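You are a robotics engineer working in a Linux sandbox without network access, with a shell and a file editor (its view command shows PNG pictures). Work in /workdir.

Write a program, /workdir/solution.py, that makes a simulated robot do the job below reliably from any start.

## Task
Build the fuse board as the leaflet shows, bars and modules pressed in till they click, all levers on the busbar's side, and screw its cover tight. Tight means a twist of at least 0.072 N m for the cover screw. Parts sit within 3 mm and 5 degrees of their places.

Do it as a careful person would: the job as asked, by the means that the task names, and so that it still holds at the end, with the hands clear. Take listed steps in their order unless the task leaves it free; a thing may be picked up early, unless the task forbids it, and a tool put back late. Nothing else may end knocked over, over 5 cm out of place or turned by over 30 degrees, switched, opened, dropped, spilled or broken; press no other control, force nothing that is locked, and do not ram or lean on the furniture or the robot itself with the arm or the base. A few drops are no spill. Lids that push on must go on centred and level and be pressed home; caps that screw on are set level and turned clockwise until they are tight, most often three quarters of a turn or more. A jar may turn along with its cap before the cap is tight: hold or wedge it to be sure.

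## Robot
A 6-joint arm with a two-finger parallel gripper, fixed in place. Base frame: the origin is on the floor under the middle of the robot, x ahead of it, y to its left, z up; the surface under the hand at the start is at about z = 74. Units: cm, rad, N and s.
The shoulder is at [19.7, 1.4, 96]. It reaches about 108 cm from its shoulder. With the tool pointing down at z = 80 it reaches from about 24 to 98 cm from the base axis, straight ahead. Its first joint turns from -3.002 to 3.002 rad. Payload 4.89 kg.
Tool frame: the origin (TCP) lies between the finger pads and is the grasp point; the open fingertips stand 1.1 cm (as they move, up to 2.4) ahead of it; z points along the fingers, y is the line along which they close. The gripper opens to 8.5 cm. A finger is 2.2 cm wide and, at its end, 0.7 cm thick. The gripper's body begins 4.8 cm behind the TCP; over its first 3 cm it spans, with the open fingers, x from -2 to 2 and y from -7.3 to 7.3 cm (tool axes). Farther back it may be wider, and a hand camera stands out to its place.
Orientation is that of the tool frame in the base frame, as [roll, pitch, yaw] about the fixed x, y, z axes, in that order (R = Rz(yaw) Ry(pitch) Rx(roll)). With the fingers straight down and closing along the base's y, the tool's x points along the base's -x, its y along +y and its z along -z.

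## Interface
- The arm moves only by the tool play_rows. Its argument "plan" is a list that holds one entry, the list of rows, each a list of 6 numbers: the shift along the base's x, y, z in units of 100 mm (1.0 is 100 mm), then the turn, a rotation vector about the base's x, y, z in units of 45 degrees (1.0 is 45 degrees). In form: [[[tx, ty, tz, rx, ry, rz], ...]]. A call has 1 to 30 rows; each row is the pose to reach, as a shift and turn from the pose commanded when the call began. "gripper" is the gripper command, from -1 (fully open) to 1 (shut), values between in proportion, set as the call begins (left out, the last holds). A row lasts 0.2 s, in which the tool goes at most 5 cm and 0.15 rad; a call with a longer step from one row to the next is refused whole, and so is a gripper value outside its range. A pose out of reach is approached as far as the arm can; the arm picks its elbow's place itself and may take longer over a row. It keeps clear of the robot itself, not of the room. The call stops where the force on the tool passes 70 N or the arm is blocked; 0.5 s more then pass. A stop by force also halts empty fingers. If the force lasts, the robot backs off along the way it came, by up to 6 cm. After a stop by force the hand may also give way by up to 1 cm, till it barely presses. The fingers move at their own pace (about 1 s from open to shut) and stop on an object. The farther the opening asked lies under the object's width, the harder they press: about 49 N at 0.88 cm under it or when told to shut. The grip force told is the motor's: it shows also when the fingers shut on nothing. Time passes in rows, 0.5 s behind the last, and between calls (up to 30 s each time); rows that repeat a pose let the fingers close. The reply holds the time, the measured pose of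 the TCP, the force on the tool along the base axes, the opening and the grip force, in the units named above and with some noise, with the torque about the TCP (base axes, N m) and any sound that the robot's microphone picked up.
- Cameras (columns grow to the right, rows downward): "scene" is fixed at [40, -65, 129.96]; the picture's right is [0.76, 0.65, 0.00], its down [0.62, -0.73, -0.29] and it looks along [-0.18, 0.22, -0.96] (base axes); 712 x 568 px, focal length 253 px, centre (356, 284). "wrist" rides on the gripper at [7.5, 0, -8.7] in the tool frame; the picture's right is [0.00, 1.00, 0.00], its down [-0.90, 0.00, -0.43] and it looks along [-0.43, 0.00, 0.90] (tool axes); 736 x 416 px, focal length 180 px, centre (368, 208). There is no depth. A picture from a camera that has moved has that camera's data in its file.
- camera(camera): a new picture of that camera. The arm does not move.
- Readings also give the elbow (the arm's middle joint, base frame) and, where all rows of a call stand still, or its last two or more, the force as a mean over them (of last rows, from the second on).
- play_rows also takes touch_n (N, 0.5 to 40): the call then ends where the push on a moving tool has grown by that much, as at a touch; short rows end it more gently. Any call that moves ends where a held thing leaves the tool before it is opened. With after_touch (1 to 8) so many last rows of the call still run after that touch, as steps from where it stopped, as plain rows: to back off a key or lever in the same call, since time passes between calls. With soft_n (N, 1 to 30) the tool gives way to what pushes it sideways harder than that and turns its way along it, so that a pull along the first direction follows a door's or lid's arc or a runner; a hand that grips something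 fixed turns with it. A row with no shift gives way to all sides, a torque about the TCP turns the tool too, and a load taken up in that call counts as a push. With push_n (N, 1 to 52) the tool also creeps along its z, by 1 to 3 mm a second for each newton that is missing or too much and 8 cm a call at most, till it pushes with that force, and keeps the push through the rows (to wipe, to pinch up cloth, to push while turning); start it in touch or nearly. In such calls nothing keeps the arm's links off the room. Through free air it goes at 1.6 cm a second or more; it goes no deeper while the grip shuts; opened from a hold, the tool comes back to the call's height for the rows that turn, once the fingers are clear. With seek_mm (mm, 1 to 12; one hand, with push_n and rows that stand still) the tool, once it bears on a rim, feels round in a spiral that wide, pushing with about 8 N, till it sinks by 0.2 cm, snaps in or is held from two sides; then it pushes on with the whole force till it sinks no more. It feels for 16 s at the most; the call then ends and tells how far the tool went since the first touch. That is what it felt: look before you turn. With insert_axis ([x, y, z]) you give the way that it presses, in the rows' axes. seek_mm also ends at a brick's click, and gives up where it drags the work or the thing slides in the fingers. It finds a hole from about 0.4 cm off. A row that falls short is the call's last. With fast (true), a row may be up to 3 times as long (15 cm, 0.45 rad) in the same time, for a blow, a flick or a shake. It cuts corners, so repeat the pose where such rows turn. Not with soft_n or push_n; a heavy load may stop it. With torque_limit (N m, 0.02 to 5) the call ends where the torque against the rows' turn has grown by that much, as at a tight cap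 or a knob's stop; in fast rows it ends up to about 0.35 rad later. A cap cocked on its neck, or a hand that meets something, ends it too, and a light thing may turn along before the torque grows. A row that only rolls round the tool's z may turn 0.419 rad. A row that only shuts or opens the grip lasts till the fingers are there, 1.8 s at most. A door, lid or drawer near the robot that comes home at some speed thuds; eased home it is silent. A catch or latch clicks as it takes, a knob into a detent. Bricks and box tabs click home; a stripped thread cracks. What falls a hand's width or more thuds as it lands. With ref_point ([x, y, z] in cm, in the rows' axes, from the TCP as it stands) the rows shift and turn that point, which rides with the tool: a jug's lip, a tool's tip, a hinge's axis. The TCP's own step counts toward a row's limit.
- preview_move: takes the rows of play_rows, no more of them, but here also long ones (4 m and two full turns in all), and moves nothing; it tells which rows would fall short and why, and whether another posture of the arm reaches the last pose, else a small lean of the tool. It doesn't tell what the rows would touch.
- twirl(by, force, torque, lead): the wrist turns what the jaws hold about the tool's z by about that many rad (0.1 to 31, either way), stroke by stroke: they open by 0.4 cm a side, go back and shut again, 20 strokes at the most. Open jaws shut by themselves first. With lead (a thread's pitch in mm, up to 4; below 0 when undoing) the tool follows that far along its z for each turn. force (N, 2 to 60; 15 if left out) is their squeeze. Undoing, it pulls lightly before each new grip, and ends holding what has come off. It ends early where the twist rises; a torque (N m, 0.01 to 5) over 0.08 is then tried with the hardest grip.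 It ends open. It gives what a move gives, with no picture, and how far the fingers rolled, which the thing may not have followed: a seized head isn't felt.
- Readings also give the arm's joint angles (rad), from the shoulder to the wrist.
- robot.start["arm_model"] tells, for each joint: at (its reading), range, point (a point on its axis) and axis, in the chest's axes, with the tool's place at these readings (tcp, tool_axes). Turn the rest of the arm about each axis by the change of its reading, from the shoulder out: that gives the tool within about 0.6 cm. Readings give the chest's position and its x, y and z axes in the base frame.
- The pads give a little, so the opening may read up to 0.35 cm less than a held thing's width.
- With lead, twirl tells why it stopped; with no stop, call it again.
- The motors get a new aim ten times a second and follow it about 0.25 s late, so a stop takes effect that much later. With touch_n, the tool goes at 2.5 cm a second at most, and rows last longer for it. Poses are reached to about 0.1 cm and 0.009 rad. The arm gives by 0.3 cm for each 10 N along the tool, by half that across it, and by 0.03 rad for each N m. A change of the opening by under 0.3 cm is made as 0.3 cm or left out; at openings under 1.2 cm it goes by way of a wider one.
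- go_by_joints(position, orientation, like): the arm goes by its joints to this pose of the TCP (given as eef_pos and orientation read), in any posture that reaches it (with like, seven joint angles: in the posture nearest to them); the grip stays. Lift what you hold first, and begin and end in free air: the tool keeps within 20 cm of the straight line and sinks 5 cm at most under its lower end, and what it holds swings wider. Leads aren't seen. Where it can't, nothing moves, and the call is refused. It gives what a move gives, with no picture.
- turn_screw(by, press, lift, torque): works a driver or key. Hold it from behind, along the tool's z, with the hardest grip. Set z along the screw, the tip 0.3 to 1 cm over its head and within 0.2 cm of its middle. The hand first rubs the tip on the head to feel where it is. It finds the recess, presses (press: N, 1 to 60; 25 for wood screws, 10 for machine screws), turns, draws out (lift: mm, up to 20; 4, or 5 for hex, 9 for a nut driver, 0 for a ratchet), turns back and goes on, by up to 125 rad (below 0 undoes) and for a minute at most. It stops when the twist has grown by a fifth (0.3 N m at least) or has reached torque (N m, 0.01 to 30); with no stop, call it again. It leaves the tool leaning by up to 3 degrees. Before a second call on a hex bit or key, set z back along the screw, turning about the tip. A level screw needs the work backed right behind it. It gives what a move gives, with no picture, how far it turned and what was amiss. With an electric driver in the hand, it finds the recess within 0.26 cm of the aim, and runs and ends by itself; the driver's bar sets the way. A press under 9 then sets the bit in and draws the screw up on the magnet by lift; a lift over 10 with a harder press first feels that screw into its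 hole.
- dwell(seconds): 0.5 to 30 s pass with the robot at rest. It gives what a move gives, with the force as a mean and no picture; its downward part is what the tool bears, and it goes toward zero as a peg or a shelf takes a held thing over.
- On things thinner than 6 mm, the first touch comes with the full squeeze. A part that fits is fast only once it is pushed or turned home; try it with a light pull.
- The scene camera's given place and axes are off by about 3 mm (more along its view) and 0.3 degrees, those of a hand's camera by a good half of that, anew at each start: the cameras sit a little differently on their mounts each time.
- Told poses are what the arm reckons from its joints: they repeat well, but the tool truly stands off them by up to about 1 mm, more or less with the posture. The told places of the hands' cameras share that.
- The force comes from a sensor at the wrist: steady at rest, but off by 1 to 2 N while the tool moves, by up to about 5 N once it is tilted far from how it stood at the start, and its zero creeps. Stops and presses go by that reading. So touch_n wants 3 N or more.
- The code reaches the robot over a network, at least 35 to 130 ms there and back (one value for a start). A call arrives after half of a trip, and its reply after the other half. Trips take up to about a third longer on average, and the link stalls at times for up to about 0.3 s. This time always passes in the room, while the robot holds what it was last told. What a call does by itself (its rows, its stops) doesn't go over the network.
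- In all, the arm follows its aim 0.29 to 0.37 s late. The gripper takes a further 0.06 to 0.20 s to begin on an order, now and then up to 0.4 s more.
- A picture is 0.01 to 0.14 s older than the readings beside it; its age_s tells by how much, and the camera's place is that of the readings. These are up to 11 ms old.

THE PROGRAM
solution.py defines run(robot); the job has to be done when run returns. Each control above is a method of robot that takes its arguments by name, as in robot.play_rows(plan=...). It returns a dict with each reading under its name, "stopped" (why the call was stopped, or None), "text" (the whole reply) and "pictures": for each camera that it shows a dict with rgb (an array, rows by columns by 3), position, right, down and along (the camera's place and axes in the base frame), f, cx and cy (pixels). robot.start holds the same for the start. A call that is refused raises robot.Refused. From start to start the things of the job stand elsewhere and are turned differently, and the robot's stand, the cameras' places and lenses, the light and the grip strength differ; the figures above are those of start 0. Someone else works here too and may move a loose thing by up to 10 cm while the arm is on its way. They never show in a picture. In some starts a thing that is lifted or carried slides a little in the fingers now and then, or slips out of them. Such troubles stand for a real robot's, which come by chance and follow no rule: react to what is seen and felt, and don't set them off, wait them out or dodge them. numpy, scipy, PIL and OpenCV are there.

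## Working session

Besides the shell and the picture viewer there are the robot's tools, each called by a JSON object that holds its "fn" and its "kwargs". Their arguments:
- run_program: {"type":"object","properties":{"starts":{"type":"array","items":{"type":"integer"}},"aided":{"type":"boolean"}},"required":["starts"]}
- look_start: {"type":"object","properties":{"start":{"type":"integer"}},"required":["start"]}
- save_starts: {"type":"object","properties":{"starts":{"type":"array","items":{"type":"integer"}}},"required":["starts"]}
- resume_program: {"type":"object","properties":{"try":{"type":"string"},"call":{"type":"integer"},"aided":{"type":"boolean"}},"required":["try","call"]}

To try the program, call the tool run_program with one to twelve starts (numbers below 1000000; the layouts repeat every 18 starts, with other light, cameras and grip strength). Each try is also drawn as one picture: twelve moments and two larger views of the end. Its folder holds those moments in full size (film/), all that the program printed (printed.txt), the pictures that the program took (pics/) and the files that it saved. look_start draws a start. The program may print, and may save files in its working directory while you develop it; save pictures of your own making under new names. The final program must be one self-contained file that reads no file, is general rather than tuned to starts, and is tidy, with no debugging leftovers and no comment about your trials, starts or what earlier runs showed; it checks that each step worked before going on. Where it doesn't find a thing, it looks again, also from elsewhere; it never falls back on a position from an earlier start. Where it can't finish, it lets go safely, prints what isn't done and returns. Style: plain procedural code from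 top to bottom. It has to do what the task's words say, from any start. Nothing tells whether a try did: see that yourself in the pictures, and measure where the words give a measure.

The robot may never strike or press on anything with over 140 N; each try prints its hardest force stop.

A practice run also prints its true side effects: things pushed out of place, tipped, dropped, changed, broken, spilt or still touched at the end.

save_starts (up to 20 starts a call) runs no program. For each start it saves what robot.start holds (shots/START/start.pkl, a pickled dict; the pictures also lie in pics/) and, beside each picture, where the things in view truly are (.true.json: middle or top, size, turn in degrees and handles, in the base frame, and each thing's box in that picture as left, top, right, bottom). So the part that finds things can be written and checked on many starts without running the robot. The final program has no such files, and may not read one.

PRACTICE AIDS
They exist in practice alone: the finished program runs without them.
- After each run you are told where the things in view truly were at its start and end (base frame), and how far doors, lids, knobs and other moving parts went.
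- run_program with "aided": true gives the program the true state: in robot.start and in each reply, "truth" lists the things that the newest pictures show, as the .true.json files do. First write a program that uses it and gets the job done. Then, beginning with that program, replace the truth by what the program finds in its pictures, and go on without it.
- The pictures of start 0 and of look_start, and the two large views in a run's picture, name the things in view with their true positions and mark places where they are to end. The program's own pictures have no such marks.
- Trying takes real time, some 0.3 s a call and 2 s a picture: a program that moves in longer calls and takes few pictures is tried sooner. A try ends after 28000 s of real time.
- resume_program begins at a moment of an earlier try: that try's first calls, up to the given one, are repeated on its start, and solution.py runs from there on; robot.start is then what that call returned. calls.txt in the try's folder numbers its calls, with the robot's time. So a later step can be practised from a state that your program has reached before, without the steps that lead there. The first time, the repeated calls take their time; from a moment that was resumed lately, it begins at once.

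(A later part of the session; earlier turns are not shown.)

```bash
cd /workdir && cat src/e_world.py
```

```text
# ---------------------------------------------------------------- finding things

BENCH_LENGTH, BENCH_DEPTH = 120, 70
MAP_CORNER, MAP_SIZE = (-20, -100), (120, 200)
STOCK = [(CASE, 1), (COVER, 1), (LEAFLET, 1), (DRIVER, 1), (MAIN_SWITCH, 1), (LEAKAGE_SWITCH, 1), (EARTH_BAR, 1), (NEUTRAL_BAR, 1),
         (GREEN_BREAKER, 2), (BLUE_BREAKER, 2), (ORANGE_BREAKER, 2), (BUSBAR, 1), (BLANK, 1), (ENTRY, 2), (SCREW_STAND, 1), (SCREW, 2)]


def obstacles(*but):
    """The room that the things on the bench take, but for those named."""
    return np.vstack([NO_BOXES] + [moved(t.pose, t.kind.bulk) for t in world.things if t not in (arm.held, *world.gone, *but)])


def free_level():
    """The height over which there is nothing but the leaflet."""
    boxes = obstacles(*[t for t in world.things if t.kind is LEAFLET])
    return max([world.bench + world.headroom, *(boxes[:, 2] + extent(boxes)[:, 2] + 1.5)])


def middle_of(thing):
    return apply(thing.pose, thing.kind.middle)


def astray(thing):
    """Whether a thing lies otherwise than in one of its rests on the bench."""
    return not any((abs(raised(thing.pose, -world.bench) - rest)[2] < (0.01, 0.01, 0.01, 0.1)).all() for rest in thing.kind.rests)


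def look(camera="wrist"):
    world.view = view_of(camera, arm.robot.camera(camera=camera)["pictures"][camera])
    return world.view


def vantage(place, away, lean, side, roll):
    """The tool pose whose camera is so far from the place, leaning from over it to a side counted from the robot's."""
    return (pose(place=place) @ spin(2, heading(arm.base - place) + side) @ spin(1, lean) @ spin(2, roll - side)
            @ tool_down((0, 0, 0), 0) @ shift(*(-CAMERA - (0, 0, away))))


def bench_frame(place):
    """A frame at a place, with its x from the bench's front to its back."""
    return pose(place=place) @ spin(2, heading(world.outline[1] - world.outline[0]))


def look_from(choices):
    """A view from the first of these tool poses that is free; None if there is none.
    Other furniture may stand behind and beside the bench, so the hand does not go low there."""
    beyond = [[(BENCH_DEPTH, 0, 0), (99, BENCH_LENGTH, 12)], [(0, -30, 0), (99, 0, 12)], [(0, BENCH_LENGTH, 0), (99, 150, 12)]]
    boxes, outline = np.vstack([obstacles(), solids(beyond, bench_frame(np.r_[world.outline[0], world.bench]))]), grasping_outline()
    for T in choices:
        high = hover(T)
        if reachable(T) and reachable(high) and gap(np.vstack([moved(T, outline), moved(high, outline), arm_outline(T)]), boxes) > 1.5:
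            travel(T)
            return look()
    return None


def look_at(place, away, rolls=(0, 60, -60, 120, -120)):
    """A view of a place from as straight above as may be; after a trouble, from a little aside."""
    side, least = (world.dice.uniform(-90, 90), 9) if world.whim else (0, 0)
    return look_from(vantage(place, away + more, lean, side * (lean == least), roll)
                     for lean in (least, 12, 24, 36) for more in (0, 5) for roll in rolls)


def bench_outline(views):
    """The rectangle of the bench's size with the most wood just inside its front and side edges, and the least just outside them."""
    length, depth, half, fits = BENCH_LENGTH, BENCH_DEPTH, 130, []
    wood = np.sqrt(plan_view(views, WARMTH, np.r_[arm.base[:2] - half, world.bench], (2 * half, 2 * half), 1.0))
    for yaw in np.arange(-100, 100, 0.5):
        frame = spin(2, yaw) @ shift(15, -half)
        turned = cv2.warpAffine(wood, (shift(half, half) @ frame)[:2, [0, 1, 3]], (100, 2 * half), flags=cv2.WARP_INVERSE_MAP | cv2.INTER_LINEAR)
        front, side = (cv2.boxFilter(cv2.Sobel(turned, -1, *way, ksize=5), -1, size, anchor=(0, 0), normalize=False)
                       for way, size in (((1, 0), (1, length)), ((0, 1), (30, 1))))
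        score = (front + side)[:-length] - side[length:]
        y, x = np.unravel_index(score.argmax(), score.shape)
        fits.append((score.max(), pose(place=arm.base) @ frame @ shift(x, y)))
    corners = apply(max(fits, key=lambda f: f[0])[1], [(0, 0, 0), (depth, 0, 0), (depth, length, 0), (0, length, 0)])
    return np.float32(corners[:, :2])


def bench_bounds(margin):
    """Two corners that span the bench, as far as the arm reaches, and a margin."""
    return np.maximum(world.outline.min(0), arm.base[:2] - 108) - margin, np.minimum(world.outline.max(0), arm.base[:2] + 108) + margin


def sweep(radius, away=34):
    """Looks down on the bench from places along an arc about the robot."""
    places = [np.r_[arm.base[:2] + radius * spin(2, a)[:2, 0], world.bench] for a in np.arange(-90, 90, np.degrees(away * 0.62 / radius))]
    places = [p for p in places if cv2.pointPolygonTest(world.outline, tuple(p[:2]), True) > -6]
    if places and np.linalg.norm(places[-1] - arm.at[:3, 3]) < np.linalg.norm(places[0] - arm.at[:3, 3]):
        places.reverse()
    earlier = len(world.tints["wrist"])
    world.views += filter(None, [look_at(place, away) for place in places])
    for view in world.views if earlier < 12 else []:
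        view.shades = shades_of(view)


def find(kind, views, low, high, others, count=1, guesses=()):
    """Up to so many poses at which the views show a thing of this kind, each with its score, the best first."""
    rated, found = [], []
    for T in [*guesses, *(T for rest in kind.rests for T in search(kind, rest, views, low, high, 4 + 3 * count, others))]:
        sharpest = sorted(views, key=lambda v: -sample(v.weight, project(v, apply(T, [kind.middle])))[0, 0])[:12 if kind is LEAFLET else 4]
        T, share = register(kind, [T], sharpest, others, 2.5 * kind.grain)
        if repeats(kind, T) and share > 0.25:
            T, share = fit(kind, best_along(kind, T, sharpest[0], others), sharpest, others, reaches=[1.5])
        if kind is ENTRY and T[2, 2] < 0.5:
            T = right_way_up(T, sharpest, others)
        rated.append((share * likeness(kind, T, views, others), T))
    for score, T in sorted(rated, key=lambda r: -r[0]):
        if len(found) < count and score > 0.05 and gap(moved(T, kind.bulk), others) > (0 if kind is SCREW else -0.3):
            found.append((score, T))
            others = np.vstack([others, moved(T, kind.bulk)])
    return found


def leaflet_by_edges(case):
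    """In shade the leaflet has the colour of the wood. Seeks its edges all over the bench behind the case, and gives a list as find does."""
    frame = bench_frame(case.pose[:3, 3])
    starts = [frame @ shift(x, y) @ spin(2, turn - 90) @ LEAFLET.rests[0] for x in range(20, 40, 3) for y in range(-16, 17, 4) for turn in (-12, 0, 12)]
    T, share = register(LEAFLET, starts, world.views, obstacles(), 2.5)
    return [(share, T)] * bool(share > 0.27)


def take_stock(stock):
    """Adds the things of these kinds that the survey's views show."""
    for kind, count in stock:
        found = [(score, T) for score, T in find(kind, world.views, *bench_bounds(3), obstacles(), count) if score > 0.15 or kind.radius < 15]
        if kind is LEAFLET and not found and world.things:
            found = leaflet_by_edges(world.things[0])
        world.things += [Record(kind=kind, pose=T, score=score) for score, T in found]


def calibrate(case):
    """Finds how the hand's camera sits on its mount, and the bench's height, from views of the case all round."""
    place = middle_of(case)
    views = [look_from(vantage(place, 24 + more, lean, side, roll + turn) for more in (0, 6) for turn in (0, 25, -25))
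             for lean, side, roll in ((0, 0, 0), (30, 0, 80), (28, -90, 140), (28, 90, -80), (15, 0, -140))]
    views = [view for view in views if view]
    found = find(CASE, views, place[:2] - 14, place[:2] + 14, NO_BOXES) if len(views) > 1 else []
    if not found:
        raise Trouble("the case was not seen well enough")
    T, reaches = align(CASE, found[0][1], views, NO_BOXES, 0.5), (4, 3, 2, 1.5, 1.5, 1.5)
    T, _ = fit(CASE, T, views, freedom=np.eye(6)[[0, 1, 2, 5]], reaches=reaches, mount=True)
    if abs(T[2, 3] - world.bench) > 0.3:
        world.bench = T[2, 3]
    T[2, 3] = world.bench
    case.pose, _ = fit(CASE, T, views, reaches=reaches[2:], mount=True)


def survey():
    """Looks the bench over, and lists what is on it."""
    del world.views[2:]
    for radius in (56, 42, 68):
        world.outline = bench_outline(world.views)
        sweep(radius)
        world.things = []
        take_stock(STOCK[:3])
        if {CASE, LEAFLET} <= {thing.kind for thing in world.things}:
            break
    else:
        raise Trouble("the case and the leaflet were not found")
    world.case = world.things[0]
    calibrate(world.case)
    sweep(82)
    world.outline = bench_outline(world.views)
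    world.things = [world.case]
    take_stock(STOCK[1:])
    if not any(thing.kind is LEAFLET for thing in world.things):
        raise Trouble("the leaflet was not found")
    world.headroom, world.smears = 12.0, plan_view(world.views, STEEL, np.r_[arm.base[:2] + MAP_CORNER, world.bench], MAP_SIZE, 1.0)
    for thing in world.things:
        doubtful = thing.kind is SCREW or thing.kind.grasps and thing.score < 0.3
        if doubtful and not confirm(thing, thing.pose) and not seek(thing, world.views):
            forget(thing)
    for kind, count in STOCK:
        missing = count - sum(thing.kind is kind for thing in world.things) if kind.grasps else 0
        world.things += filter(seek_everywhere, [Record(kind=kind, pose=UPRIGHT) for _ in range(missing)])
    world.views = []


def refit(thing, view):
    """Corrects a thing's pose from one view. Returns whether it is still where it was thought to be.
    Long, thin things keep their place lengthwise."""
    kind, known = thing.kind, thing.pose
    if kind is SCREW:
        return sample(view.shades[STEEL], project(view, apply(known, np.outer([-1.1, -0.8, -0.5, -0.2, 0], UP)))).mean() > 100
    T, share = register(kind, [known], [view], np.vstack([obstacles(thing), moved(arm.at, arm.load)]), 0.5)
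    if share > 0.36:
        thing.pose = T @ shift(*(inverse(T) @ known)[:3, 3] * (repeats(kind, T), False, kind is DRIVER))
    return share > 0.36 and np.linalg.norm(middle_of(thing) - apply(known, kind.middle)) < 0.6


def refit_case(views):
    """Corrects the case's pose from views of it. Returns whether they bore it out.
    Many of its edges would still fit after a push, so it is also sought anew by its colours."""
    case, others = world.case, obstacles(world.case)
    found = find(case.kind, views, case.pose[:2, 3] - 12, case.pose[:2, 3] + 12, NO_BOXES)
    T, share = register(case.kind, [case.pose] + [T for _, T in found], views, others, 1.0)
    if share > 0.3:
        case.pose = T
    return share > 0.3


def confirm(thing, T):
    """Looks closely at where a thing is thought to rest. Returns whether it does."""
    kind, place = thing.kind, apply(T, thing.kind.middle)
    view, least = look_at(place, 15 + kind.radius), 0.15 if kind in (CASE, EARTH_BAR, NEUTRAL_BAR, DRIVER) else 0.33
    if view and kind is SCREW:
        T = screw_in(view, place, obstacles(thing))
    else:
        guesses = [] if astray(Record(kind=kind, pose=T)) else [T]
        found = find(kind, [view], place[:2] - 3, place[:2] + 3, obstacles(thing), 1, guesses) if view else []
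        T = found[0][1] if found and found[0][0] > least else None
    if T is not None:
        thing.pose = T
    return T is not None


def seek(thing, views, place=np.zeros(3), around_it=300):
    """Looks closely at the likeliest spots that the views show for a thing, till it is found."""
    low, high = np.clip([place[:2] - around_it, place[:2] + around_it], *bench_bounds(3))
    count = 8 if thing.kind is SCREW and around_it > 30 else 4
    return (low < high - 2).all() and any(confirm(thing, T) for _, T in find(thing.kind, views, low, high, obstacles(thing), count))


def seek_nearby(thing):
    place = np.r_[middle_of(thing)[:2], world.bench]
    views = list(filter(None, [look_at(place, 32, rolls) for rolls in ((-70, -30, 0), (70, 30, 0))]))
    mark_gone(views, place)
    return seek(thing, views, place, 16)


def seek_everywhere(thing):
    for away, radii in ((34, (56, 82)), (24, (48, 62, 76, 90))):
        world.views = [look("scene")]
        for radius in radii:
            sweep(radius, away)
        if seek(thing, world.views):
            return True
    return False


def locate(thing):
    """Makes sure of a thing's pose by a close look. If it isn't there, looks around it, then all over the bench."""
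    if thing is world.case:
        view = look_at(thing.pose[:3, 3], 32)
        found = view and refit_case([view]) or seek_nearby(thing) or seek_everywhere(thing)
    else:
        found = not astray(thing) and thing not in world.gone and confirm(thing, thing.pose) or find_again(thing)
    if not found:
        raise Trouble(f"the {thing.kind.name} was not found")


def forget(thing):
    world.things, world.gone = ([t for t in things if t is not thing] for things in (world.things, world.gone))


def mark_gone(views, place):
    """Notes the loose things near a place that the views show to have left their spots."""
    for thing in world.things:
        kind, others = thing.kind, obstacles(thing)
        if kind.grasps and kind is not SCREW and thing is not arm.held and np.linalg.norm(middle_of(thing) - place) < 18 + kind.radius:
            clear = [view for view in views if in_sight(view, apply(thing.pose, kind.points), others).mean() > 0.75]
            if clear and fit(kind, thing.pose, clear, others)[1] < (0.12 if kind is DRIVER else 0.22):
                world.gone.append(thing)


def find_the_gone():
    """Finds anew the things that have left their spots."""
    for _ in world.things:
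        if world.gone:
            find_again(world.gone[0])


def thing_of(kind):
    """The loose thing of a kind to take next: one that lies astray, else the nearest. If none is known, looks for one."""
    if not any(thing.kind is kind for thing in world.things):
        locate(Record(kind=kind, pose=raised(world.case.pose, 10)))
    return min((t for t in world.things if t.kind is kind), key=lambda t: (not astray(t), np.linalg.norm(middle_of(t) - arm.base)))
```

```bash
cd /workdir && cat src/ee_stray.py
```

```text
# ---------------------------------------------------------------- finding things that have fallen

QUARTER_TURNS = Rotation.create_group("O").as_matrix()
SIGHT_LINES = np.array([unit(v) for v in np.indices((8, 8, 8)).reshape(3, -1).T - 3.5 if abs(v).max() > 3])
LOOKS_LIKE = {PALE: [PLAIN], STEEL: [PLAIN, STEEL], DULL: [PLAIN, STEEL], BRASS: [BRASS, WOOD, YELLOW, PLAIN], ORANGE: [ORANGE, RED]}
TONES = np.float32([[1, 0, 0.33], [-1, -1, 0.33], [0, 1, 0.33]])


def skin_of(kind, count=120):
    """Points on a thing's faces and on its edges, and how much each counts when the thing is seen along each of the sight lines."""
    rounded, dice = kind in (SCREW, DRIVER), world.dice
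    boxes = kind.bulk if rounded else kind.boxes[kind.boxes[:, 3:6].min(1) > 0.05]
    areas = np.repeat(boxes[:, 3:6].prod(1, keepdims=True) / boxes[:, 3:6], 2)
    faces = dice.choice(len(areas), 30 * count, p=areas / areas.sum())
    normals = AXES[faces // 2 % 3] * (faces % 2 * 2 - 1)[:, None]
    points = boxes[faces // 6, :3] + boxes[faces // 6, 3:6] * np.where(normals, normals, dice.uniform(-1, 1, normals.shape))
    bare = ~(abs((points + 0.01 * normals)[:, None] - boxes[:, :3]) < boxes[:, 3:6]).all(2).any(1)
    apart = np.linalg.norm(np.maximum(abs(points[:, None] - kind.boxes[:, :3]) - kind.boxes[:, 3:6] - 0.01, 0), axis=2)
    colours = kind.colours[::-1][apart[:, ::-1].argmin(1)]
    chance = bare / np.sqrt(np.bincount(colours)[colours])
    on, along = dice.choice(len(points), count, False, chance / chance.sum()), dice.permutation(len(kind.points))[:count]
    points, normals = np.vstack([points[on], kind.points[along]]), normals[on]
    shown = np.array([np.isinf(first_hit(points, np.tile(sight, (len(points), 1)), boxes, -0.03)[0]) for sight in SIGHT_LINES])
    if rounded:
        shown[:, count:] = True
        points[:, :2] *= abs(points[:, :2]).max(1, keepdims=True) / np.linalg.norm(points[:, :2], axis=1, keepdims=True)
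    counts = shown * np.c_[np.maximum(SIGHT_LINES @ normals.T, 0) * 4, np.full((len(SIGHT_LINES), len(along)), count / len(along) / (1 + rounded))]
    return Record(kind=kind, points=np.float32(points - kind.middle), colours=colours[on], axes=kind.ways[along].argmax(1), counts=np.float32(counts / count))


def depth_in(view, others):
    """For each pixel, how far off the bench and the known things are, and whether it is the bare bench that should show."""
    rows, columns = view.weight.shape
    eye, ways = eye_of(view)[:3, 3], rays(view, np.arange(0.5, columns, 2), np.arange(0.5, rows, 2)[:, None])
    depth, low = (eye[2] - world.bench) / np.maximum(-ways[..., 2], 0.01), arm.base[:2] - 150
    bare = sample(cv2.erode(footprints([world.outline], low, (300, 300), 1.0), None), (eye + depth[..., None] * ways)[..., :2] - low)
    for box in np.vstack([others, view.robot]):
        corners = apply(inverse(eye_of(view)), corners_of(box[None])[0])
        if corners[:, 2].max() > 1:
            pixels = (view.f * corners[:, :2] / np.maximum(corners[:, 2:], 0.5) + view.centre) / 2
            (left, top), (right, bottom) = np.int32(np.clip([pixels.min(0), pixels.max(0) + 2], 0, depth.shape[::-1]))
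            part = np.s_[top:bottom, left:right]
            far = first_hit(eye, ways[part].reshape(-1, 3), box[None])[0].reshape(depth[part].shape)
            depth[part] = np.minimum(depth[part], far)
            bare[part] &= np.isinf(far)
    depth, bare = (cv2.resize(image, (columns, rows), interpolation=cv2.INTER_NEAREST) for image in (np.float32(depth), cv2.erode(bare, None)))
    return np.pad(np.where(view.weight > 0, depth, -np.inf)[1:-1, 1:-1], 1, constant_values=-np.inf), bare


def edges_in(tones):
    """The strength of the edges in a picture, for each of eight directions."""
    across, down = (cv2.Sobel(tones, -1, *way) / 8 for way in ((1, 0), (0, 1)))
    xx, yy, xy = ((a * b).sum(2) for a, b in ((across, across), (down, down), (across, down)))
    strength, slant = np.sqrt(xx + yy), np.arctan2(2 * xy, xx - yy) / 2 + np.pi / 2
    return [strength * ramp(np.cos(2 * (slant - k * np.pi / 8)), 0.5, 0.85) for k in range(8)]


def clues_in(view, others, before=None):
    """What a view shows that isn't one of the known things, as areas and as edges. On the bare bench that is all but wood;
    elsewhere it is what has changed since an earlier view of the case, where a soft shadow counts for little."""
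    depth, bare = depth_in(view, others)
    tones = np.log(cv2.GaussianBlur(view.rgb, (0, 0), 0.6) + 12) @ TONES
    news, edges = np.where(bare, view.shades[NOT_WOOD] / np.float32(255), bool(before)), edges_in(tones)
    if before:
        lens = np.array([[view.f, 0, view.centre[0]], [0, view.f, view.centre[1]], [0, 0, 1]])
        now, then = (lens @ (inverse(eye_of(v)) @ raised(T, 5))[:3, [0, 1, 3]] for v, T in ((view, world.case.pose), (before, before.case)))
        old = cv2.warpPerspective(before.rgb, now @ np.linalg.inv(then), bare.shape[::-1], borderMode=cv2.BORDER_REPLICATE)
        old = np.log(cv2.GaussianBlur(old * np.median((view.rgb + 1) / (old + 1)), (0, 0), 0.6) + 12) @ TONES
        more, less = tones - cv2.dilate(old, None), cv2.erode(old, None) - tones
        edges = [edge - cv2.dilate(known, None) for edge, known in zip(edges, edges_in(old))]
        change = np.maximum.reduce([ramp(np.maximum(more, less)[..., :2].max(2), 0.05, 0.2), ramp(more[..., 2], 0.03, 0.15), ramp(less[..., 2], 0.08, 0.8)])
        news = news * change
    near = cv2.dilate(news, None, iterations=2) if not before else 1
    return Record(view=view, depth=depth, news=news, edges=[near * ramp(edge, 0.008, 0.04) for edge in edges])


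def pixels_of(view, seen):
    """Row and column of points given in the camera's frame; those outside the picture go to its rim."""
    rows, columns = view.weight.shape
    scale = np.float32(view.f) / np.maximum(seen[..., 2], 1)
    return (np.clip(np.int32(seen[..., 1] * scale + np.float32(view.centre[1] + 0.5)), 0, rows - 1),
            np.clip(np.int32(seen[..., 0] * scale + np.float32(view.centre[0] + 0.5)), 0, columns - 1))


def cast_votes(clue, skin, blur):
    """Sets out how much each pixel speaks for a face of each colour, and for an edge in each direction."""
    clue.votes = np.zeros((UNSEEN + 8, *clue.news.shape), np.float32)
    for colour in set(skin.colours):
        shades = [clue.view.shades[c] for c in LOOKS_LIKE.get(colour, [colour])]
        unnoticed = 0.4 if colour in (PALE, PLAIN) else 0.8 if skin.kind is DRIVER else 0.2
        clue.votes[colour] = (0.15 + 0.85 * np.max(shades, 0) / 255) * (unnoticed + (1 - unnoticed) * clue.news) - 0.5
    for k, edge in enumerate(clue.edges):
        clue.votes[UNSEEN + k] = 2.5 * np.minimum(cv2.GaussianBlur(edge, (0, 0), blur) * (1 + 0.4 * blur), 1) - 0.5


def merit(skin, turns, places, clues, filled):
    """For many poses of a thing at once, how much of its faces and edges the views bear out,
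    less what would stick in known things, and less if nothing is under it."""
    turns, places = np.float32(turns), np.float32(places)
    points = skin.points @ turns.transpose(0, 2, 1) + places[:, None]
    cells = np.clip(np.int32((points - filled.low) / filled.grain), 0, np.int32(filled.cells.shape) - 1)
    inside, borne = (filled.cells[cells[..., 0], cells[..., 1], np.maximum(cells[..., 2] - down, 0)] for down in (0, 3))
    total = -6.0 * inside.mean(1) - 0.12 * ~borne.any(1)
    for clue in clues:
        eye = np.float32(eye_of(clue.view))
        turns = rolled(skin.kind, turns, places - eye[:3, 3])
        middle, axes = (places - eye[:3, 3]) @ eye[:3, :3], eye[:3, :3].T @ turns
        seen = skin.points @ axes.transpose(0, 2, 1) + middle[:, None]
        ways = axes[:, :2] - middle[:, :2, None] / middle[:, 2:, None] * axes[:, 2:]
        slants = UNSEEN + np.int32(np.arctan2(ways[:, 1], ways[:, 0]) / np.pi * 8 + 8.5) % 8
        layers = np.hstack([np.tile(skin.colours, (len(turns), 1)), slants[:, skin.axes]])
        at, counts = pixels_of(clue.view, seen), skin.counts[(((eye[:3, 3] - places)[:, None] @ turns)[:, 0] @ SIGHT_LINES.T).argmax(1)]
        total += (counts * (seen[..., 2] < clue.depth[at] + 0.2) * clue.votes[(layers, *at)]).sum(1) / len(clues)
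    return total


def filled_cells(others, low, high, grain=0.2):
    """A grid between two corners that tells where the bench and the known things are."""
    cells = np.zeros(np.int32((high - low) / grain), bool)
    cells[:, :, :int((world.bench - low[2]) / grain)] = True
    for box, reach in zip(others, extent(others)):
        first, last = np.clip(np.int32((box[:3] + [-reach, reach + grain] - low) / grain), 0, cells.shape)
        spots = np.moveaxis(np.indices(last - first), 0, -1) * grain + low + (first + 0.5) * grain
        cells[first[0]:last[0], first[1]:last[1], first[2]:last[2]] |= (abs((spots - box[:3]) @ box[6:].reshape(3, 3)) < box[3:6] - 0.1).all(3)
    return Record(cells=cells, low=np.float32(low), grain=grain)


def likely_places(kind, clues, low, high, count):
    """Places between two corners, drawn by how clearly the views agree that something new is there."""
    places, total, seen_by = world.dice.uniform(low, high, (200000, 3)), 0, 1.0
    for clue in clues:
        seen = apply(inverse(eye_of(clue.view)), places)
        at = pixels_of(clue.view, seen)
        open_to_view = (seen[:, 2] > 1) & (seen[:, 2] < clue.depth[at])
        news = cv2.GaussianBlur(clue.news, (0, 0), min(0.25 * kind.radius, 1.2) * clue.view.f / 25)
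        total, seen_by = total + open_to_view * (np.log(0.05 + news[at]) + 3), seen_by + open_to_view
    chance = np.exp(5 * total / seen_by)
    return places[world.dice.choice(len(places), count, p=chance / chance.sum())]


def rolled(kind, turns, sights=-UP):
    """The turns, those of a round thing rolled about its axis so that its y lies across the lines of sight."""
    if kind not in (SCREW, DRIVER):
        return turns
    y = np.cross(turns[..., 2], sights + 1e-3 * world.dice.random(3)).astype(turns.dtype)
    y /= np.linalg.norm(y, axis=-1, keepdims=True)
    return np.stack([np.cross(y, turns[..., 2]), y, turns[..., 2]], -1)


def any_pose(kind, guess, clues, low, high, others):
    """The pose between two corners, turned any way, that suits the clues best, and its score.
    Many poses are bettered by ever smaller random steps; some start from straight under the guess."""
    dice, skin, views = world.dice, skin_of(kind), [clue.view for clue in clues]
    filled = filled_cells(others, low - (kind.radius, kind.radius, 0.6), high + kind.radius)
    turns, places = Rotation.random(8000, random_state=dice).as_matrix(), likely_places(kind, clues, low, high, 8000)
    turns[:2000], places[:2000, :2] = guess[:3, :3], apply(guess, kind.middle)[:2] + dice.normal(0, 0.7, (2000, 2))
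    places[:2000, 2] = dice.uniform(low[2], high[2], 2000)
    for count, rounds, size, blur in ((8000, 2, 1.0, 5), (2500, 8, 0.8, 4), (700, 25, 0.5, 3), (250, 50, 0.3, 2), (80, 60, 0.15, 1)):
        for clue in clues:
            cast_votes(clue, skin, blur)
        turns = rolled(kind, turns)
        scores = merit(skin, turns, places, clues, filled)
        best = np.argsort(-scores)[:count]
        turns, places, scores = turns[best], places[best], scores[best]
        if count < 1000:
            turns[-72:], places[-72:], scores[-72:] = np.tile(turns[0] @ QUARTER_TURNS, (3, 1, 1)), places[0], -np.inf
        for _ in range(rounds):
            steps = dice.normal(0, size, (count, 6)) * dice.random((count, 1)) * (dice.random((count, 6)) < 0.6)
            new_turns = rolled(kind, turns @ rotation_matrix(steps[:, 3:] * min(0.7, 4 / kind.radius)))
            new_places = np.clip(places + 0.3 * min(kind.radius, 6) * (turns @ steps[:, :3, None])[..., 0], low, high)
            new_scores = merit(skin, new_turns, new_places, clues, filled)
            better = new_scores > scores
            turns[better], places[better], scores[better] = new_turns[better], new_places[better], new_scores[better]
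    rated, tried = [], []
    for k in np.argsort(-scores):
        T = pose(turns[k], places[k]) @ pose(place=-kind.middle)
        if len(tried) < 8 and all(degrees_between(T, S) > 5 or distance(T, S) > 0.4 for S in tried):
            tried.append(T)
            T, share = (T, 0.5) if kind in (SCREW, DRIVER) else fit(kind, T, views, others, np.eye(6), (3.5, 2.5, 1.5, 1.5))
            rated.append((merit(skin, T[None, :3, :3], apply(T, [kind.middle]), clues, filled)[0], share, T))
    score, share, T = max(rated, key=lambda r: r[0] + r[1])
    return right_way_up(T, views, others) if kind is ENTRY else T, score * share


def views_round(place, away=30):
    """Views of a place from four sides."""
    views = [look_from(vantage(place, away + more, lean, side, roll + turn) @ shift(away / 10)
                       for lean in (20, 10) for more in (0, 5) for turn in (0, 40, -40))
             for side, roll in ((45, 45), (-135, 45), (135, -45), (-45, -45))]
    return [view for view in views if view]


def picture_case():
    """Keeps views of the case as it is now, to tell later what has fallen into it."""
    set_opening(FULL_OPENING)
    views = views_round(world.case.pose[:3, 3])
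    if not refit_case(views):
        locate(world.case)
        views = views_round(world.case.pose[:3, 3])
    for view in views:
        view.case = world.case.pose
    world.album = views


def is_twin(kind, T, views):
    """Whether the views show a module at T with the lever of another kind of the same shape."""
    points = apply(T, [(x, -0.96, 7.4) for x in (-0.4, 0, 0.4)])
    for twins in ({MAIN_SWITCH: RED, LEAKAGE_SWITCH: YELLOW}, {ORANGE_BREAKER: ORANGE, BLUE_BREAKER: BLUE, GREEN_BREAKER: GREEN}):
        if kind in twins:
            shades = {k: sum(sample(view.shades[colour], project(view, points)).mean() for view in views) for k, colour in twins.items()}
            return max(shades.values()) > shades[kind] + 80
    return False


def take_as_found(thing, T):
    """Notes that a thing lies at T, more exactly where that is one of its rests. It is not believed where the fingers have twice
    found nothing, nor is a screw on the open bench, unless it stands on its head or a close look bears it out."""
    kind, place = thing.kind, apply(T, thing.kind.middle)
    rests = [rest for rest in kind.rests if abs(place[2] - world.bench - apply(rest, kind.middle)[2]) < 0.5]
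    if any(kind is SCREW or np.allclose(abs(T[2, :3]), abs(rest[2, :3]), atol=0.14) for rest in rests) and confirm(thing, T):
        return True
    if kind is SCREW and T[2, 2] > -0.9 and gap(moved(T, kind.bulk), obstacles(thing)) > 0.6:
        return False
    if sum(np.linalg.norm(place - miss) < 0.5 * kind.radius for miss in world.misses) > 1:
        return False
    thing.pose = T
    return True


def seek_any_pose(thing, clues, low, high, least):
    """Looks for a thing, however it lies, between two corners of the bench. Returns whether it was found.
    The screwdriver is too long to show whole in most views, so a doubtful spot is looked at anew."""
    kind, others = thing.kind, obstacles(thing)
    for _ in range(4):
        T, score = any_pose(kind, thing.pose, clues, np.r_[low, world.bench], np.r_[high, world.bench + 12], others)
        if kind is DRIVER and 0.03 < score < 0.2:
            place = apply(T, kind.middle)
            closer = [clues_in(view, obstacles(thing)) for view in views_round(place, 32)] or clues
            again = any_pose(kind, T, closer, np.r_[place[:2] - 8, world.bench], np.r_[place[:2] + 8, world.bench + 12], others)
            T, score = again if again[1] > score else (T, score)
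        if score <= least:
            break
        if not is_twin(kind, T, [clue.view for clue in clues]) and take_as_found(thing, T):
            return True
        others = np.vstack([others, solids([(-2, -2, -2), (2, 2, 2)], T) if kind is SCREW else moved(T, kind.bulk)])
    return False


def seek_in_case(thing, least=0.13):
    """Takes the kept views of the case once more, and looks for the thing in what has changed."""
    case = world.case
    set_opening(FULL_OPENING)
    for _ in range(2):
        known = case.pose
        pairs = [(look_from([known @ inverse(before.case) @ before.tool]), before) for before in world.album]
        pairs = [pair for pair in pairs if pair[0]]
        if not refit_case([view for view, _ in pairs]):
            confirm(case, known) or seek_nearby(case)
        if distance(known, case.pose) < 0.3 and degrees_between(known, case.pose) < 1:
            break
    clues = [clues_in(view, obstacles(thing), before) for view, before in pairs]
    return bool(clues) and seek_any_pose(thing, clues, case.pose[:2, 3] - 22, case.pose[:2, 3] + 22, least)


def seek_on_bench(thing, place, least=0.13):
    """Looks from all sides for a thing that lies near a place in any way."""
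    views = views_round(np.r_[place[:2], world.bench])
    mark_gone(views, np.r_[place[:2], world.bench])
    clues = [clues_in(view, obstacles(thing)) for view in views]
    return bool(clues) and seek_any_pose(thing, clues, place[:2] - 16, place[:2] + 16, least)


def seek_odd_spots(thing):
    """Looks closely at the spots where the last views of the whole bench show something that is not known."""
    clues, (low, high) = [clues_in(view, obstacles(thing)) for view in world.views[1:]], bench_bounds(0)
    places = likely_places(thing.kind, clues, np.r_[low, world.bench], np.r_[high, world.bench + 4], 400)
    for _ in range(4):
        if len(places):
            near = np.linalg.norm(places - places[:, None], axis=2) < 6
            place = places[near[near.sum(1).argmax()]].mean(0)
            if seek_on_bench(thing, place):
                return True
            places = places[np.linalg.norm(places - place, axis=1) > 14]
    return False


def find_again(thing):
    """Looks ever more widely for a thing that is not where it was. It stays off the list of things if it isn't found.
    From above, an odd pose may pass for a rest; so where one is likely, the thing is first looked at from all sides."""
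    forget(thing)
    place = middle_of(thing)
    by_case = (abs(apply(inverse(world.case.pose), place)[:2]) < (20, 17)).all()
    odd = thing.kind is not SCREW and (world.whim > 0.8 or astray(thing) and place[2] < world.bench + 5)
    found = (by_case and seek_in_case(thing) or odd and seek_on_bench(thing, place) or seek_nearby(thing)
             or not odd and seek_on_bench(thing, place) or not by_case and seek_in_case(thing)
             or seek_everywhere(thing) or seek_odd_spots(thing) or seek_in_case(thing, 0.05))
    world.things, world.views, world.misses = world.things + [thing] * bool(found), [], world.misses * bool(found)
    return found
```

```bash
cd /workdir && cat src/h_fit.py src/i_screw.py src/z_run.py
```

```text
# ---------------------------------------------------------------- fitting the parts

def step_of(kind, place, turns, rim, clicks=True, beside=0.0):
    """A part's place in the case, the turns about it that are as good, and how much higher the part rests when it misses its seat.
    Down to the height beside, it keeps a little off its neighbour."""
    return Record(kind=kind, site=shift(*place), turns=turns, rim=rim, clicks=clicks, beside=beside)


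EITHER_WAY = (0, 180)
COVER_TOP, SCREW_X = 7.7, 11.7
STEPS = [step_of(BUSBAR, (-1.8, -6.42, 3.25), EITHER_WAY, 0.45),
         step_of(NEUTRAL_BAR, (5.6, 6.6, 3.25), EITHER_WAY, 0.45),
         step_of(EARTH_BAR, (-5.6, 6.6, 3.25), EITHER_WAY, 0.45),
         *[step_of(ENTRY, (x, 9.865, 4.0), EITHER_WAY, 2.9, clicks=False) for x in (6, -6)],
         *[step_of(kind, (x, 0, 2.5), [0], 0.54, beside=1.2) for kind, x in (
             (MAIN_SWITCH, 8.12), (LEAKAGE_SWITCH, 4.53), (ORANGE_BREAKER, 1.85), (ORANGE_BREAKER, 0.05), (BLUE_BREAKER, -1.75),
             (BLUE_BREAKER, -3.55), (GREEN_BREAKER, -5.35), (GREEN_BREAKER, -7.15))],
         step_of(BLANK, (-9.0, 0, 2.5), EITHER_WAY, 0.54, beside=2.6),
         step_of(COVER, (0, 0, 6.6), [0], 0.6, clicks=False),
         *[step_of(SCREW, (x, 0, COVER_TOP + 1.0), range(0, 360, 15), 0.6, clicks=False) for x in (SCREW_X, -SCREW_X)]]
TAPS = sorted(((0.13 * (i + j % 2 / 2), 0.11 * j) for i in range(-4, 4) for j in range(-3, 4)), key=lambda o: np.hypot(*o))[:31]


def along_case(T, x, y=0.0):
    return shift(*world.case.pose[:3, :2] @ (x, y)) @ T


def tap(T, newtons):
    """Takes the held thing over the tool pose T and lowers it till it touches. Gives the height reached."""
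    settle(raised(T, arm.aim[2, 3] - T[2, 3]))
    feel(raised(T, -0.6), newtons, 0.1)
    check_hold()
    return height_over(T)


def press(most, depth=0.8):
    """Grips hard and pushes down step by step, till it clicks or the force or the depth is reached, then eases off."""
    set_opening(0, 4)
    start, force = arm.at, arm.force[2]
    while arm.force[2] - force < most and height_over(start) > -depth and not clicked():
        if not play([raised(arm.aim, -0.2)] * 3):
            break
    glide(raised(arm.aim, max(0, height_over(arm.aim) - 0.05)), 0.3)


def clicked():
    return "snap" in arm.heard


def click_in(step, T):
    """Feels for the rim beside the seat, then for a spot where the part sinks under the rim, and presses it there."""
    newtons, start, presses = 9 if step.beside else 4, arm.aim, 0
    for x in (0, -0.1, 0.1, -0.2, 0.2):
        rim = tap(along_case(T, x, 0.5), newtons)
        if rim < step.rim + 0.7:
            break
        glide(raised(arm.aim, start[2, 3] - arm.aim[2, 3]), 0.5)
    else:
        return False
    for dx, y in dict.fromkeys((dx * (not step.beside), y) for dx, y in TAPS):
        glide(raised(arm.aim, max(rim, step.rim) + 0.35 - height_over(T)), 0.5)
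        height = tap(along_case(T, x + dx, y), newtons)
        if height < rim - 0.18:
            press(52)
            presses += 1
        if clicked() or presses == 3:
            break
        rim = max(rim, height) if height < step.rim + 0.3 else rim
    return clicked()


def slide_in(step, T):
    """Feels for a spot where the part sinks into its place, and makes sure that it is all the way down."""
    presses = 0
    if step.kind is not SCREW:
        set_opening(0, 4)
    for x, y in TAPS:
        if 0.12 < tap(along_case(T, x, y), 4) < step.rim and step.kind is not SCREW:
            press(15, height_over(T) + 0.6)
            presses += 1
        if height_over(T) < (-0.18 if step.kind is SCREW else 0.35):
            glide(raised(arm.aim, 0.15 * (step.kind is SCREW)))
            return True
        if presses == 5:
            break
        glide(raised(arm.aim, max(0.3, step.rim - height_over(T))), 0.5)
    return False


def seat(step, T):
    """Lowers the held part towards the tool pose T and brings it home."""
    start = along_case(T, -0.25 * bool(step.beside))
    settle(raised(start, height_over(T)))
    if feel(raised(start, max(step.beside, step.rim + 1.0))):
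        glide(raised(arm.aim, 0.4))
    if not (click_in if step.clicks else slide_in)(step, T):
        raise Trouble(f"the {step.kind.name} did not go into its place")


def cover_height(x, y):
    """Feels with the fingertips how high over the cover's model a spot of it is."""
    place = apply(world.case.pose, (x, y, COVER_TOP))
    T = tool_down(place + fingertip(NEARLY_SHUT) * UP, heading(arm.base - place))
    travel(raised(T, 2))
    settle(raised(T, 2))
    feel(raised(T, -0.4), 3, 0.08)
    height = height_over(T)
    glide(raised(T, 2), 0.5)
    glide(hover(arm.aim))
    return height


def head_height(step):
    """How far the screw at this step's hole stands up from the cover beside it."""
    set_opening(NEARLY_SHUT)
    return cover_height(step.site[0, 3], 0) - min(cover_height(step.site[0, 3], 6), 0.2)


def screw_stands(step):
    return 0.17 < head_height(step) < 1.05


def sits_in(step, thing):
    """Whether a part lies in its seat already, as it may after a fall."""
    sites = [world.case.pose @ step.site @ spin(2, turn) for turn in step.turns]
    return any(distance(thing.pose, T) < 0.35 and degrees_between(thing.pose, T) < 5 for T in sites)


def carry_in(step, thing):
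    """Fetches a part and brings it home in its seat."""
    case = world.case
    transfer = fetch(thing, [case.pose @ step.site @ spin(2, turn) for turn in step.turns], True)
    site = inverse(case.pose) @ transfer.place
    travel(hover(transfer.place @ inverse(arm.grip)))
    view = look()
    check_grip(view)
    if not refit(case, view):
        raise Trouble("the case is no longer where it was seen")
    seat(step, case.pose @ site @ inverse(arm.grip))
    let_go(transfer.release)


def press_in(thing, grasp):
    """Presses home a part that lies in its seat."""
    pinch(thing, grasp)
    press(52)
    if not clicked():
        raise Trouble(f"the {thing.kind.name} did not click")
    let_go(grasp.opening)


def install(step):
    """Puts a part into its place in the case."""
    case, thing = world.case, thing_of(step.kind)
    if world.whim:
        locate(case)
    if world.whim > 0.8 and not astray(thing):
        world.gone.append(thing)
    if step.clicks and sits_in(step, thing) and np.isfinite((grasp := best_pinch(thing, obstacles(thing))).cost):
        press_in(thing, grasp)
    else:
        carry_in(step, thing)
    forget(thing)
    arm.heard = ""
    blocks = [(colour, bounds + step.site[:3, 3]) for colour, bounds in step.kind.blocks]
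    case.kind = kind_of("case", case.kind.blocks + blocks, [UPRIGHT], CASE.grain)


def set_screw(step):
    """Stands a screw in its hole, which may take it out of the fingers. After a trouble, feels first whether one has dropped in."""
    def screws_at_hole():
        return [t for t in world.things if t.kind is SCREW and np.linalg.norm(middle_of(t) - apply(world.case.pose, step.site[:3, 3])) < 2]

    if world.whim:
        locate(world.case)
    if not world.whim or any(abs(t.pose[2, 2]) < 0.5 for t in screws_at_hole()) or not screw_stands(step):
        screw = thing_of(SCREW)
        try:
            carry_in(step, screw)
        except Trouble:
            if arm.held is not screw or still_held() or distance(arm.at @ arm.grip, world.case.pose @ step.site) > 0.7:
                raise
            let_go(1.4)
        forget(screw)
        if not screw_stands(step):
            raise Trouble("the screw does not stand in its hole")
    for screw in screws_at_hole():
        forget(screw)


# ---------------------------------------------------------------- driving the screws

TIGHT = 0.072
STANDS = [shift(0, y, COVER_TOP) @ spin(2, turn) for y in (6.8, -6.8) for turn in (0, 180)]


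def driver_pivot():
    """The point between the pads that the held screwdriver's axis passes through, in the tool frame."""
    return np.array([0, 0, fingertip(arm.width) - 0.9])


def hold_driver(tip):
    """Notes that the held screwdriver's tip is at a place in the tool frame."""
    back = unit(driver_pivot() - tip)
    x = unit(np.cross(arm.grip[:3, 1], back))
    hold(arm.held, pose(np.column_stack([x, np.cross(back, x), back]), tip))


def driver_length():
    """How far from its tip the screwdriver is held."""
    return np.linalg.norm(driver_pivot() - arm.grip[:3, 3])


def driver_lean():
    return np.degrees(np.arctan2(-arm.grip[0, 2], -arm.grip[2, 2]))


def over_cover(x, y):
    """The tool pose that stands the screwdriver upright on a spot of the cover, with the camera on the robot's side."""
    tip = apply(world.case.pose, (x, y, COVER_TOP))
    turn = tool_down(tip, heading(arm.base - tip))[:3, :3]
    turn = Rotation.align_vectors(UP, turn @ arm.grip[:3, 2])[0].as_matrix() @ turn
    return pose(turn, tip - turn @ arm.grip[:3, 3])


def tilts_at(stand):
    """Three poses of the screwdriver with its tip on a spot of the cover, tilted to the robot and to either side."""
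    P = world.case.pose @ stand
    sides = heading(arm.base - P[:3, 3]) - heading(P[:3, 0]) + np.array([100, 0, -100])
    return np.array([P @ spin(2, side) @ spin(1, 15) @ spin(2, -side) for side in sides])


def stand_on_cover(T):
    """Lowers the screwdriver towards the tool pose T till its tip meets the cover."""
    settle(raised(T, 2.7))
    if not feel(raised(T, -2.5), 3, 0.1):
        raise Trouble("the screwdriver did not meet the cover")
    check_hold()


def find_tip(stand):
    """Touches the cover with the screwdriver tilted three ways, which tells where its tip is.
    It may slide in the fingers, so this goes on till a touch repeats."""
    rows = []
    for P in np.tile(tilts_at(stand), (3, 1, 1)):
        stand_on_cover(P @ inverse(arm.grip))
        rows.append(arm.at[2] - (0, 0, 0, P[2, 3]))
        glide(raised(arm.aim, 2.5), 0.5)
        if len(rows) > 3:
            tip = np.linalg.solve(np.array(rows)[-3:, :3], -np.array(rows)[-3:, 3])
            if abs(rows[-4] @ (*tip, 1)) < 0.08:
                break
    hold_driver(tip)


def swivel():
    """Lets the screwdriver turn between the loosened fingers, its tip on the cover, till it is in line with the tool."""
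    grasps = [shift(z=21) @ spin(1, -angle) @ pose(FLIP) for angle in (0, DRIVER_LEAN)]
    stand = min(STANDS, key=lambda S: strain(tilts_at(S)[:, None] @ grasps).sum())
    travel(hover(world.case.pose @ stand @ inverse(arm.grip)))
    if not refit_case([look()]):
        raise Trouble("the case is no longer where it was seen")
    glide(hover(world.case.pose @ stand @ inverse(arm.grip)))
    for _ in range(4):
        find_tip(stand)
        if driver_length() > DRIVER_GRIP + 0.7 + 0.2 * world.whim:
            raise Trouble("the screwdriver is sliding out of the fingers")
        turn, pivot = driver_lean(), pose(place=driver_pivot())
        if abs(turn) < 1.2:
            break
        stand_on_cover(world.case.pose @ stand @ inverse(arm.grip))
        tip = apply(arm.at, arm.grip[:3, 3])
        set_opening(arm.opening - 0.28, 3)
        glide(raised(arm.aim, -0.55), 0.3)
        start = arm.aim
        play([start @ pivot @ spin(1, a) @ inverse(pivot) for a in np.linspace(0, turn, 3 + int(abs(turn) / 2))])
        set_opening(0, 3)
        hold_driver(apply(inverse(arm.at), tip))
        glide(raised(arm.aim, 2.5), 0.5)


def lay_driver():
    """Lowers the screwdriver over its place with the tool as it stood for the pick: the tip lands first, and the handle turns between the pads."""
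    grip = arm.back.grip @ shift(z=DRIVER_GRIP - driver_length())
    T = arm.back.place @ inverse(grip)
    travel(drawn_in(hover(T)))
    if feel(raised(T, 0.2), 6, 0.3):
        set_opening(arm.opening - 0.28, 3)
        feel(raised(T, 0.2), 15, 0.3)
    hold(arm.held, grip)
    lower(arm.back.place, arm.back.release, anyway=True)


def drive(x):
    """Turns one screw till it is tight, with its head down on the cover. Where the tip finds no hold, takes aim anew."""
    for miss in TAPS[:5]:
        swivel()
        T, height = along_case(over_cover(x, 0), *miss), 0.45
        aside, way = over_cover(x / 2, 6), [raised(over_cover(x, 6), 2.5), raised(T, 2.5)]
        travel(raised(aside, 2.5))
        for corner in way:
            glide(corner, 1.0)
        for _ in range(12):
            settle(raised(T, height + 0.95))
            note(arm.robot.turn_screw(by=60, press=10, lift=4, torque=3 * TIGHT))
            arm.aim, height = arm.at, height_over(T)
            reason, idle = arm.reply["stopped"], arm.reply["turned"] < 0.5
            check_hold()
            glide(raised(arm.aim, 0.95), 0.5)
            if reason or idle or height < -0.35:
                break
        for corner in way[::-1]:
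            glide(corner, 1.0)
        stand_on_cover(aside)
        heights = height, height - height_over(aside)
        hold_driver(apply(arm.grip, -height_over(aside) * UP))
        glide(raised(arm.aim, 2.5), 0.5)
        if max(heights) < -0.3:
            raise Trouble("the screwdriver found no screw in the hole")
        if "twist" in str(reason) and min(heights) < 0.35:
            return
    raise Trouble("a screw did not get tight")


def tighten(loose):
    """Takes the screwdriver up, turns it in line with the tool, and drives home the screws that the list names."""
    locate(world.case)
    for _ in range(5):
        if astray(driver := thing_of(DRIVER)):
            rescue(driver)
            locate(driver)
    for step in loose if world.whim else []:
        set_screw(step)
    if loose:
        fetch(thing_of(DRIVER), [raised(world.case.pose @ stand, 3) for stand in STANDS], True)
        while loose:
            drive(loose[0].site[0, 3])
            del loose[0]
        set_back()
        locate(world.case)
    loose += [step for step in STEPS[-2:] if not 0.17 < head_height(step) < 0.47]
    if loose:
        raise Trouble("a screw's head is not down on the cover")


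def put_back():
    """Brings the screwdriver to where it lay at first."""
    driver = thing_of(DRIVER)
    locate(driver)
    for _ in range(3):
        if np.linalg.norm(middle_of(driver) - apply(world.home, DRIVER.middle)) < 2.5 and degrees_between(driver.pose, world.home) < 15:
            return
        transfer = fetch(driver, [world.home], False)
        put(transfer.place, transfer.release)
        locate(driver)
    raise Trouble("the screwdriver does not stay in its place")


# ---------------------------------------------------------------- the whole job

ATTEMPTS = 10


def begin(robot):
    arm.robot, arm.heard, arm.barred = robot, "", []
    hold(None, None)
    list_grasps()
    arm.base = np.array(robot.start["chest position"]) + 6 * np.array(robot.start["chest axes"][0])
    note(robot.start)
    arm.aim = arm.at
    world.bench, world.headroom, world.things, world.gone, world.album, world.home = 74.0, 20.0, [], [], [], None
    world.whim, world.dice, world.screw_shift = 0.0, np.random.default_rng(0), 0.08
    world.mount = {"wrist": np.eye(4), "scene": np.eye(4)}
    world.tints = {"wrist": [], "scene": []}
    world.views = [view_of(camera, picture) for camera, picture in robot.start["pictures"].items()]
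    swing = np.degrees(-1.5 - joints_for(arm.at)[0])
    if swing > 0:
        play([swung(arm.aim, arm.base, a) for a in np.linspace(0, swing, int(swing / 3) + 2)[1:]])


def persist(job, *details):
    """Does a job, trying again in a slightly different way after each trouble. Returns whether it got done."""
    world.misses = []
    for attempt in range(ATTEMPTS + 1):
        world.whim = min(0.3 * attempt, 2)
        try:
            if attempt:
                recover()
            if attempt < ATTEMPTS:
                job(*details)
                return True
        except Trouble as trouble:
            print(f"Trouble: {trouble}.")
    return False


def run(robot):
    begin(robot)
    jobs = [("finding the parts", survey)]
    for step in STEPS:
        name = f"fitting the {step.kind.name}"
        jobs += [(name, picture_case), (name, set_screw if step.kind is SCREW else install, step)]
    name = "tightening the screws"
    jobs += [(name, picture_case), (name, tighten, STEPS[-2:]), ("putting the screwdriver back", put_back)]
    while jobs and persist(*jobs[0][1:]):
        del jobs[0]
    if jobs:
        print("Not done: " + ", ".join(dict.fromkeys(name for name, *_ in jobs)) + ".")
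    else:
        print("The fuse board is built, its cover is screwed tight, and the screwdriver is back in its place.")
```

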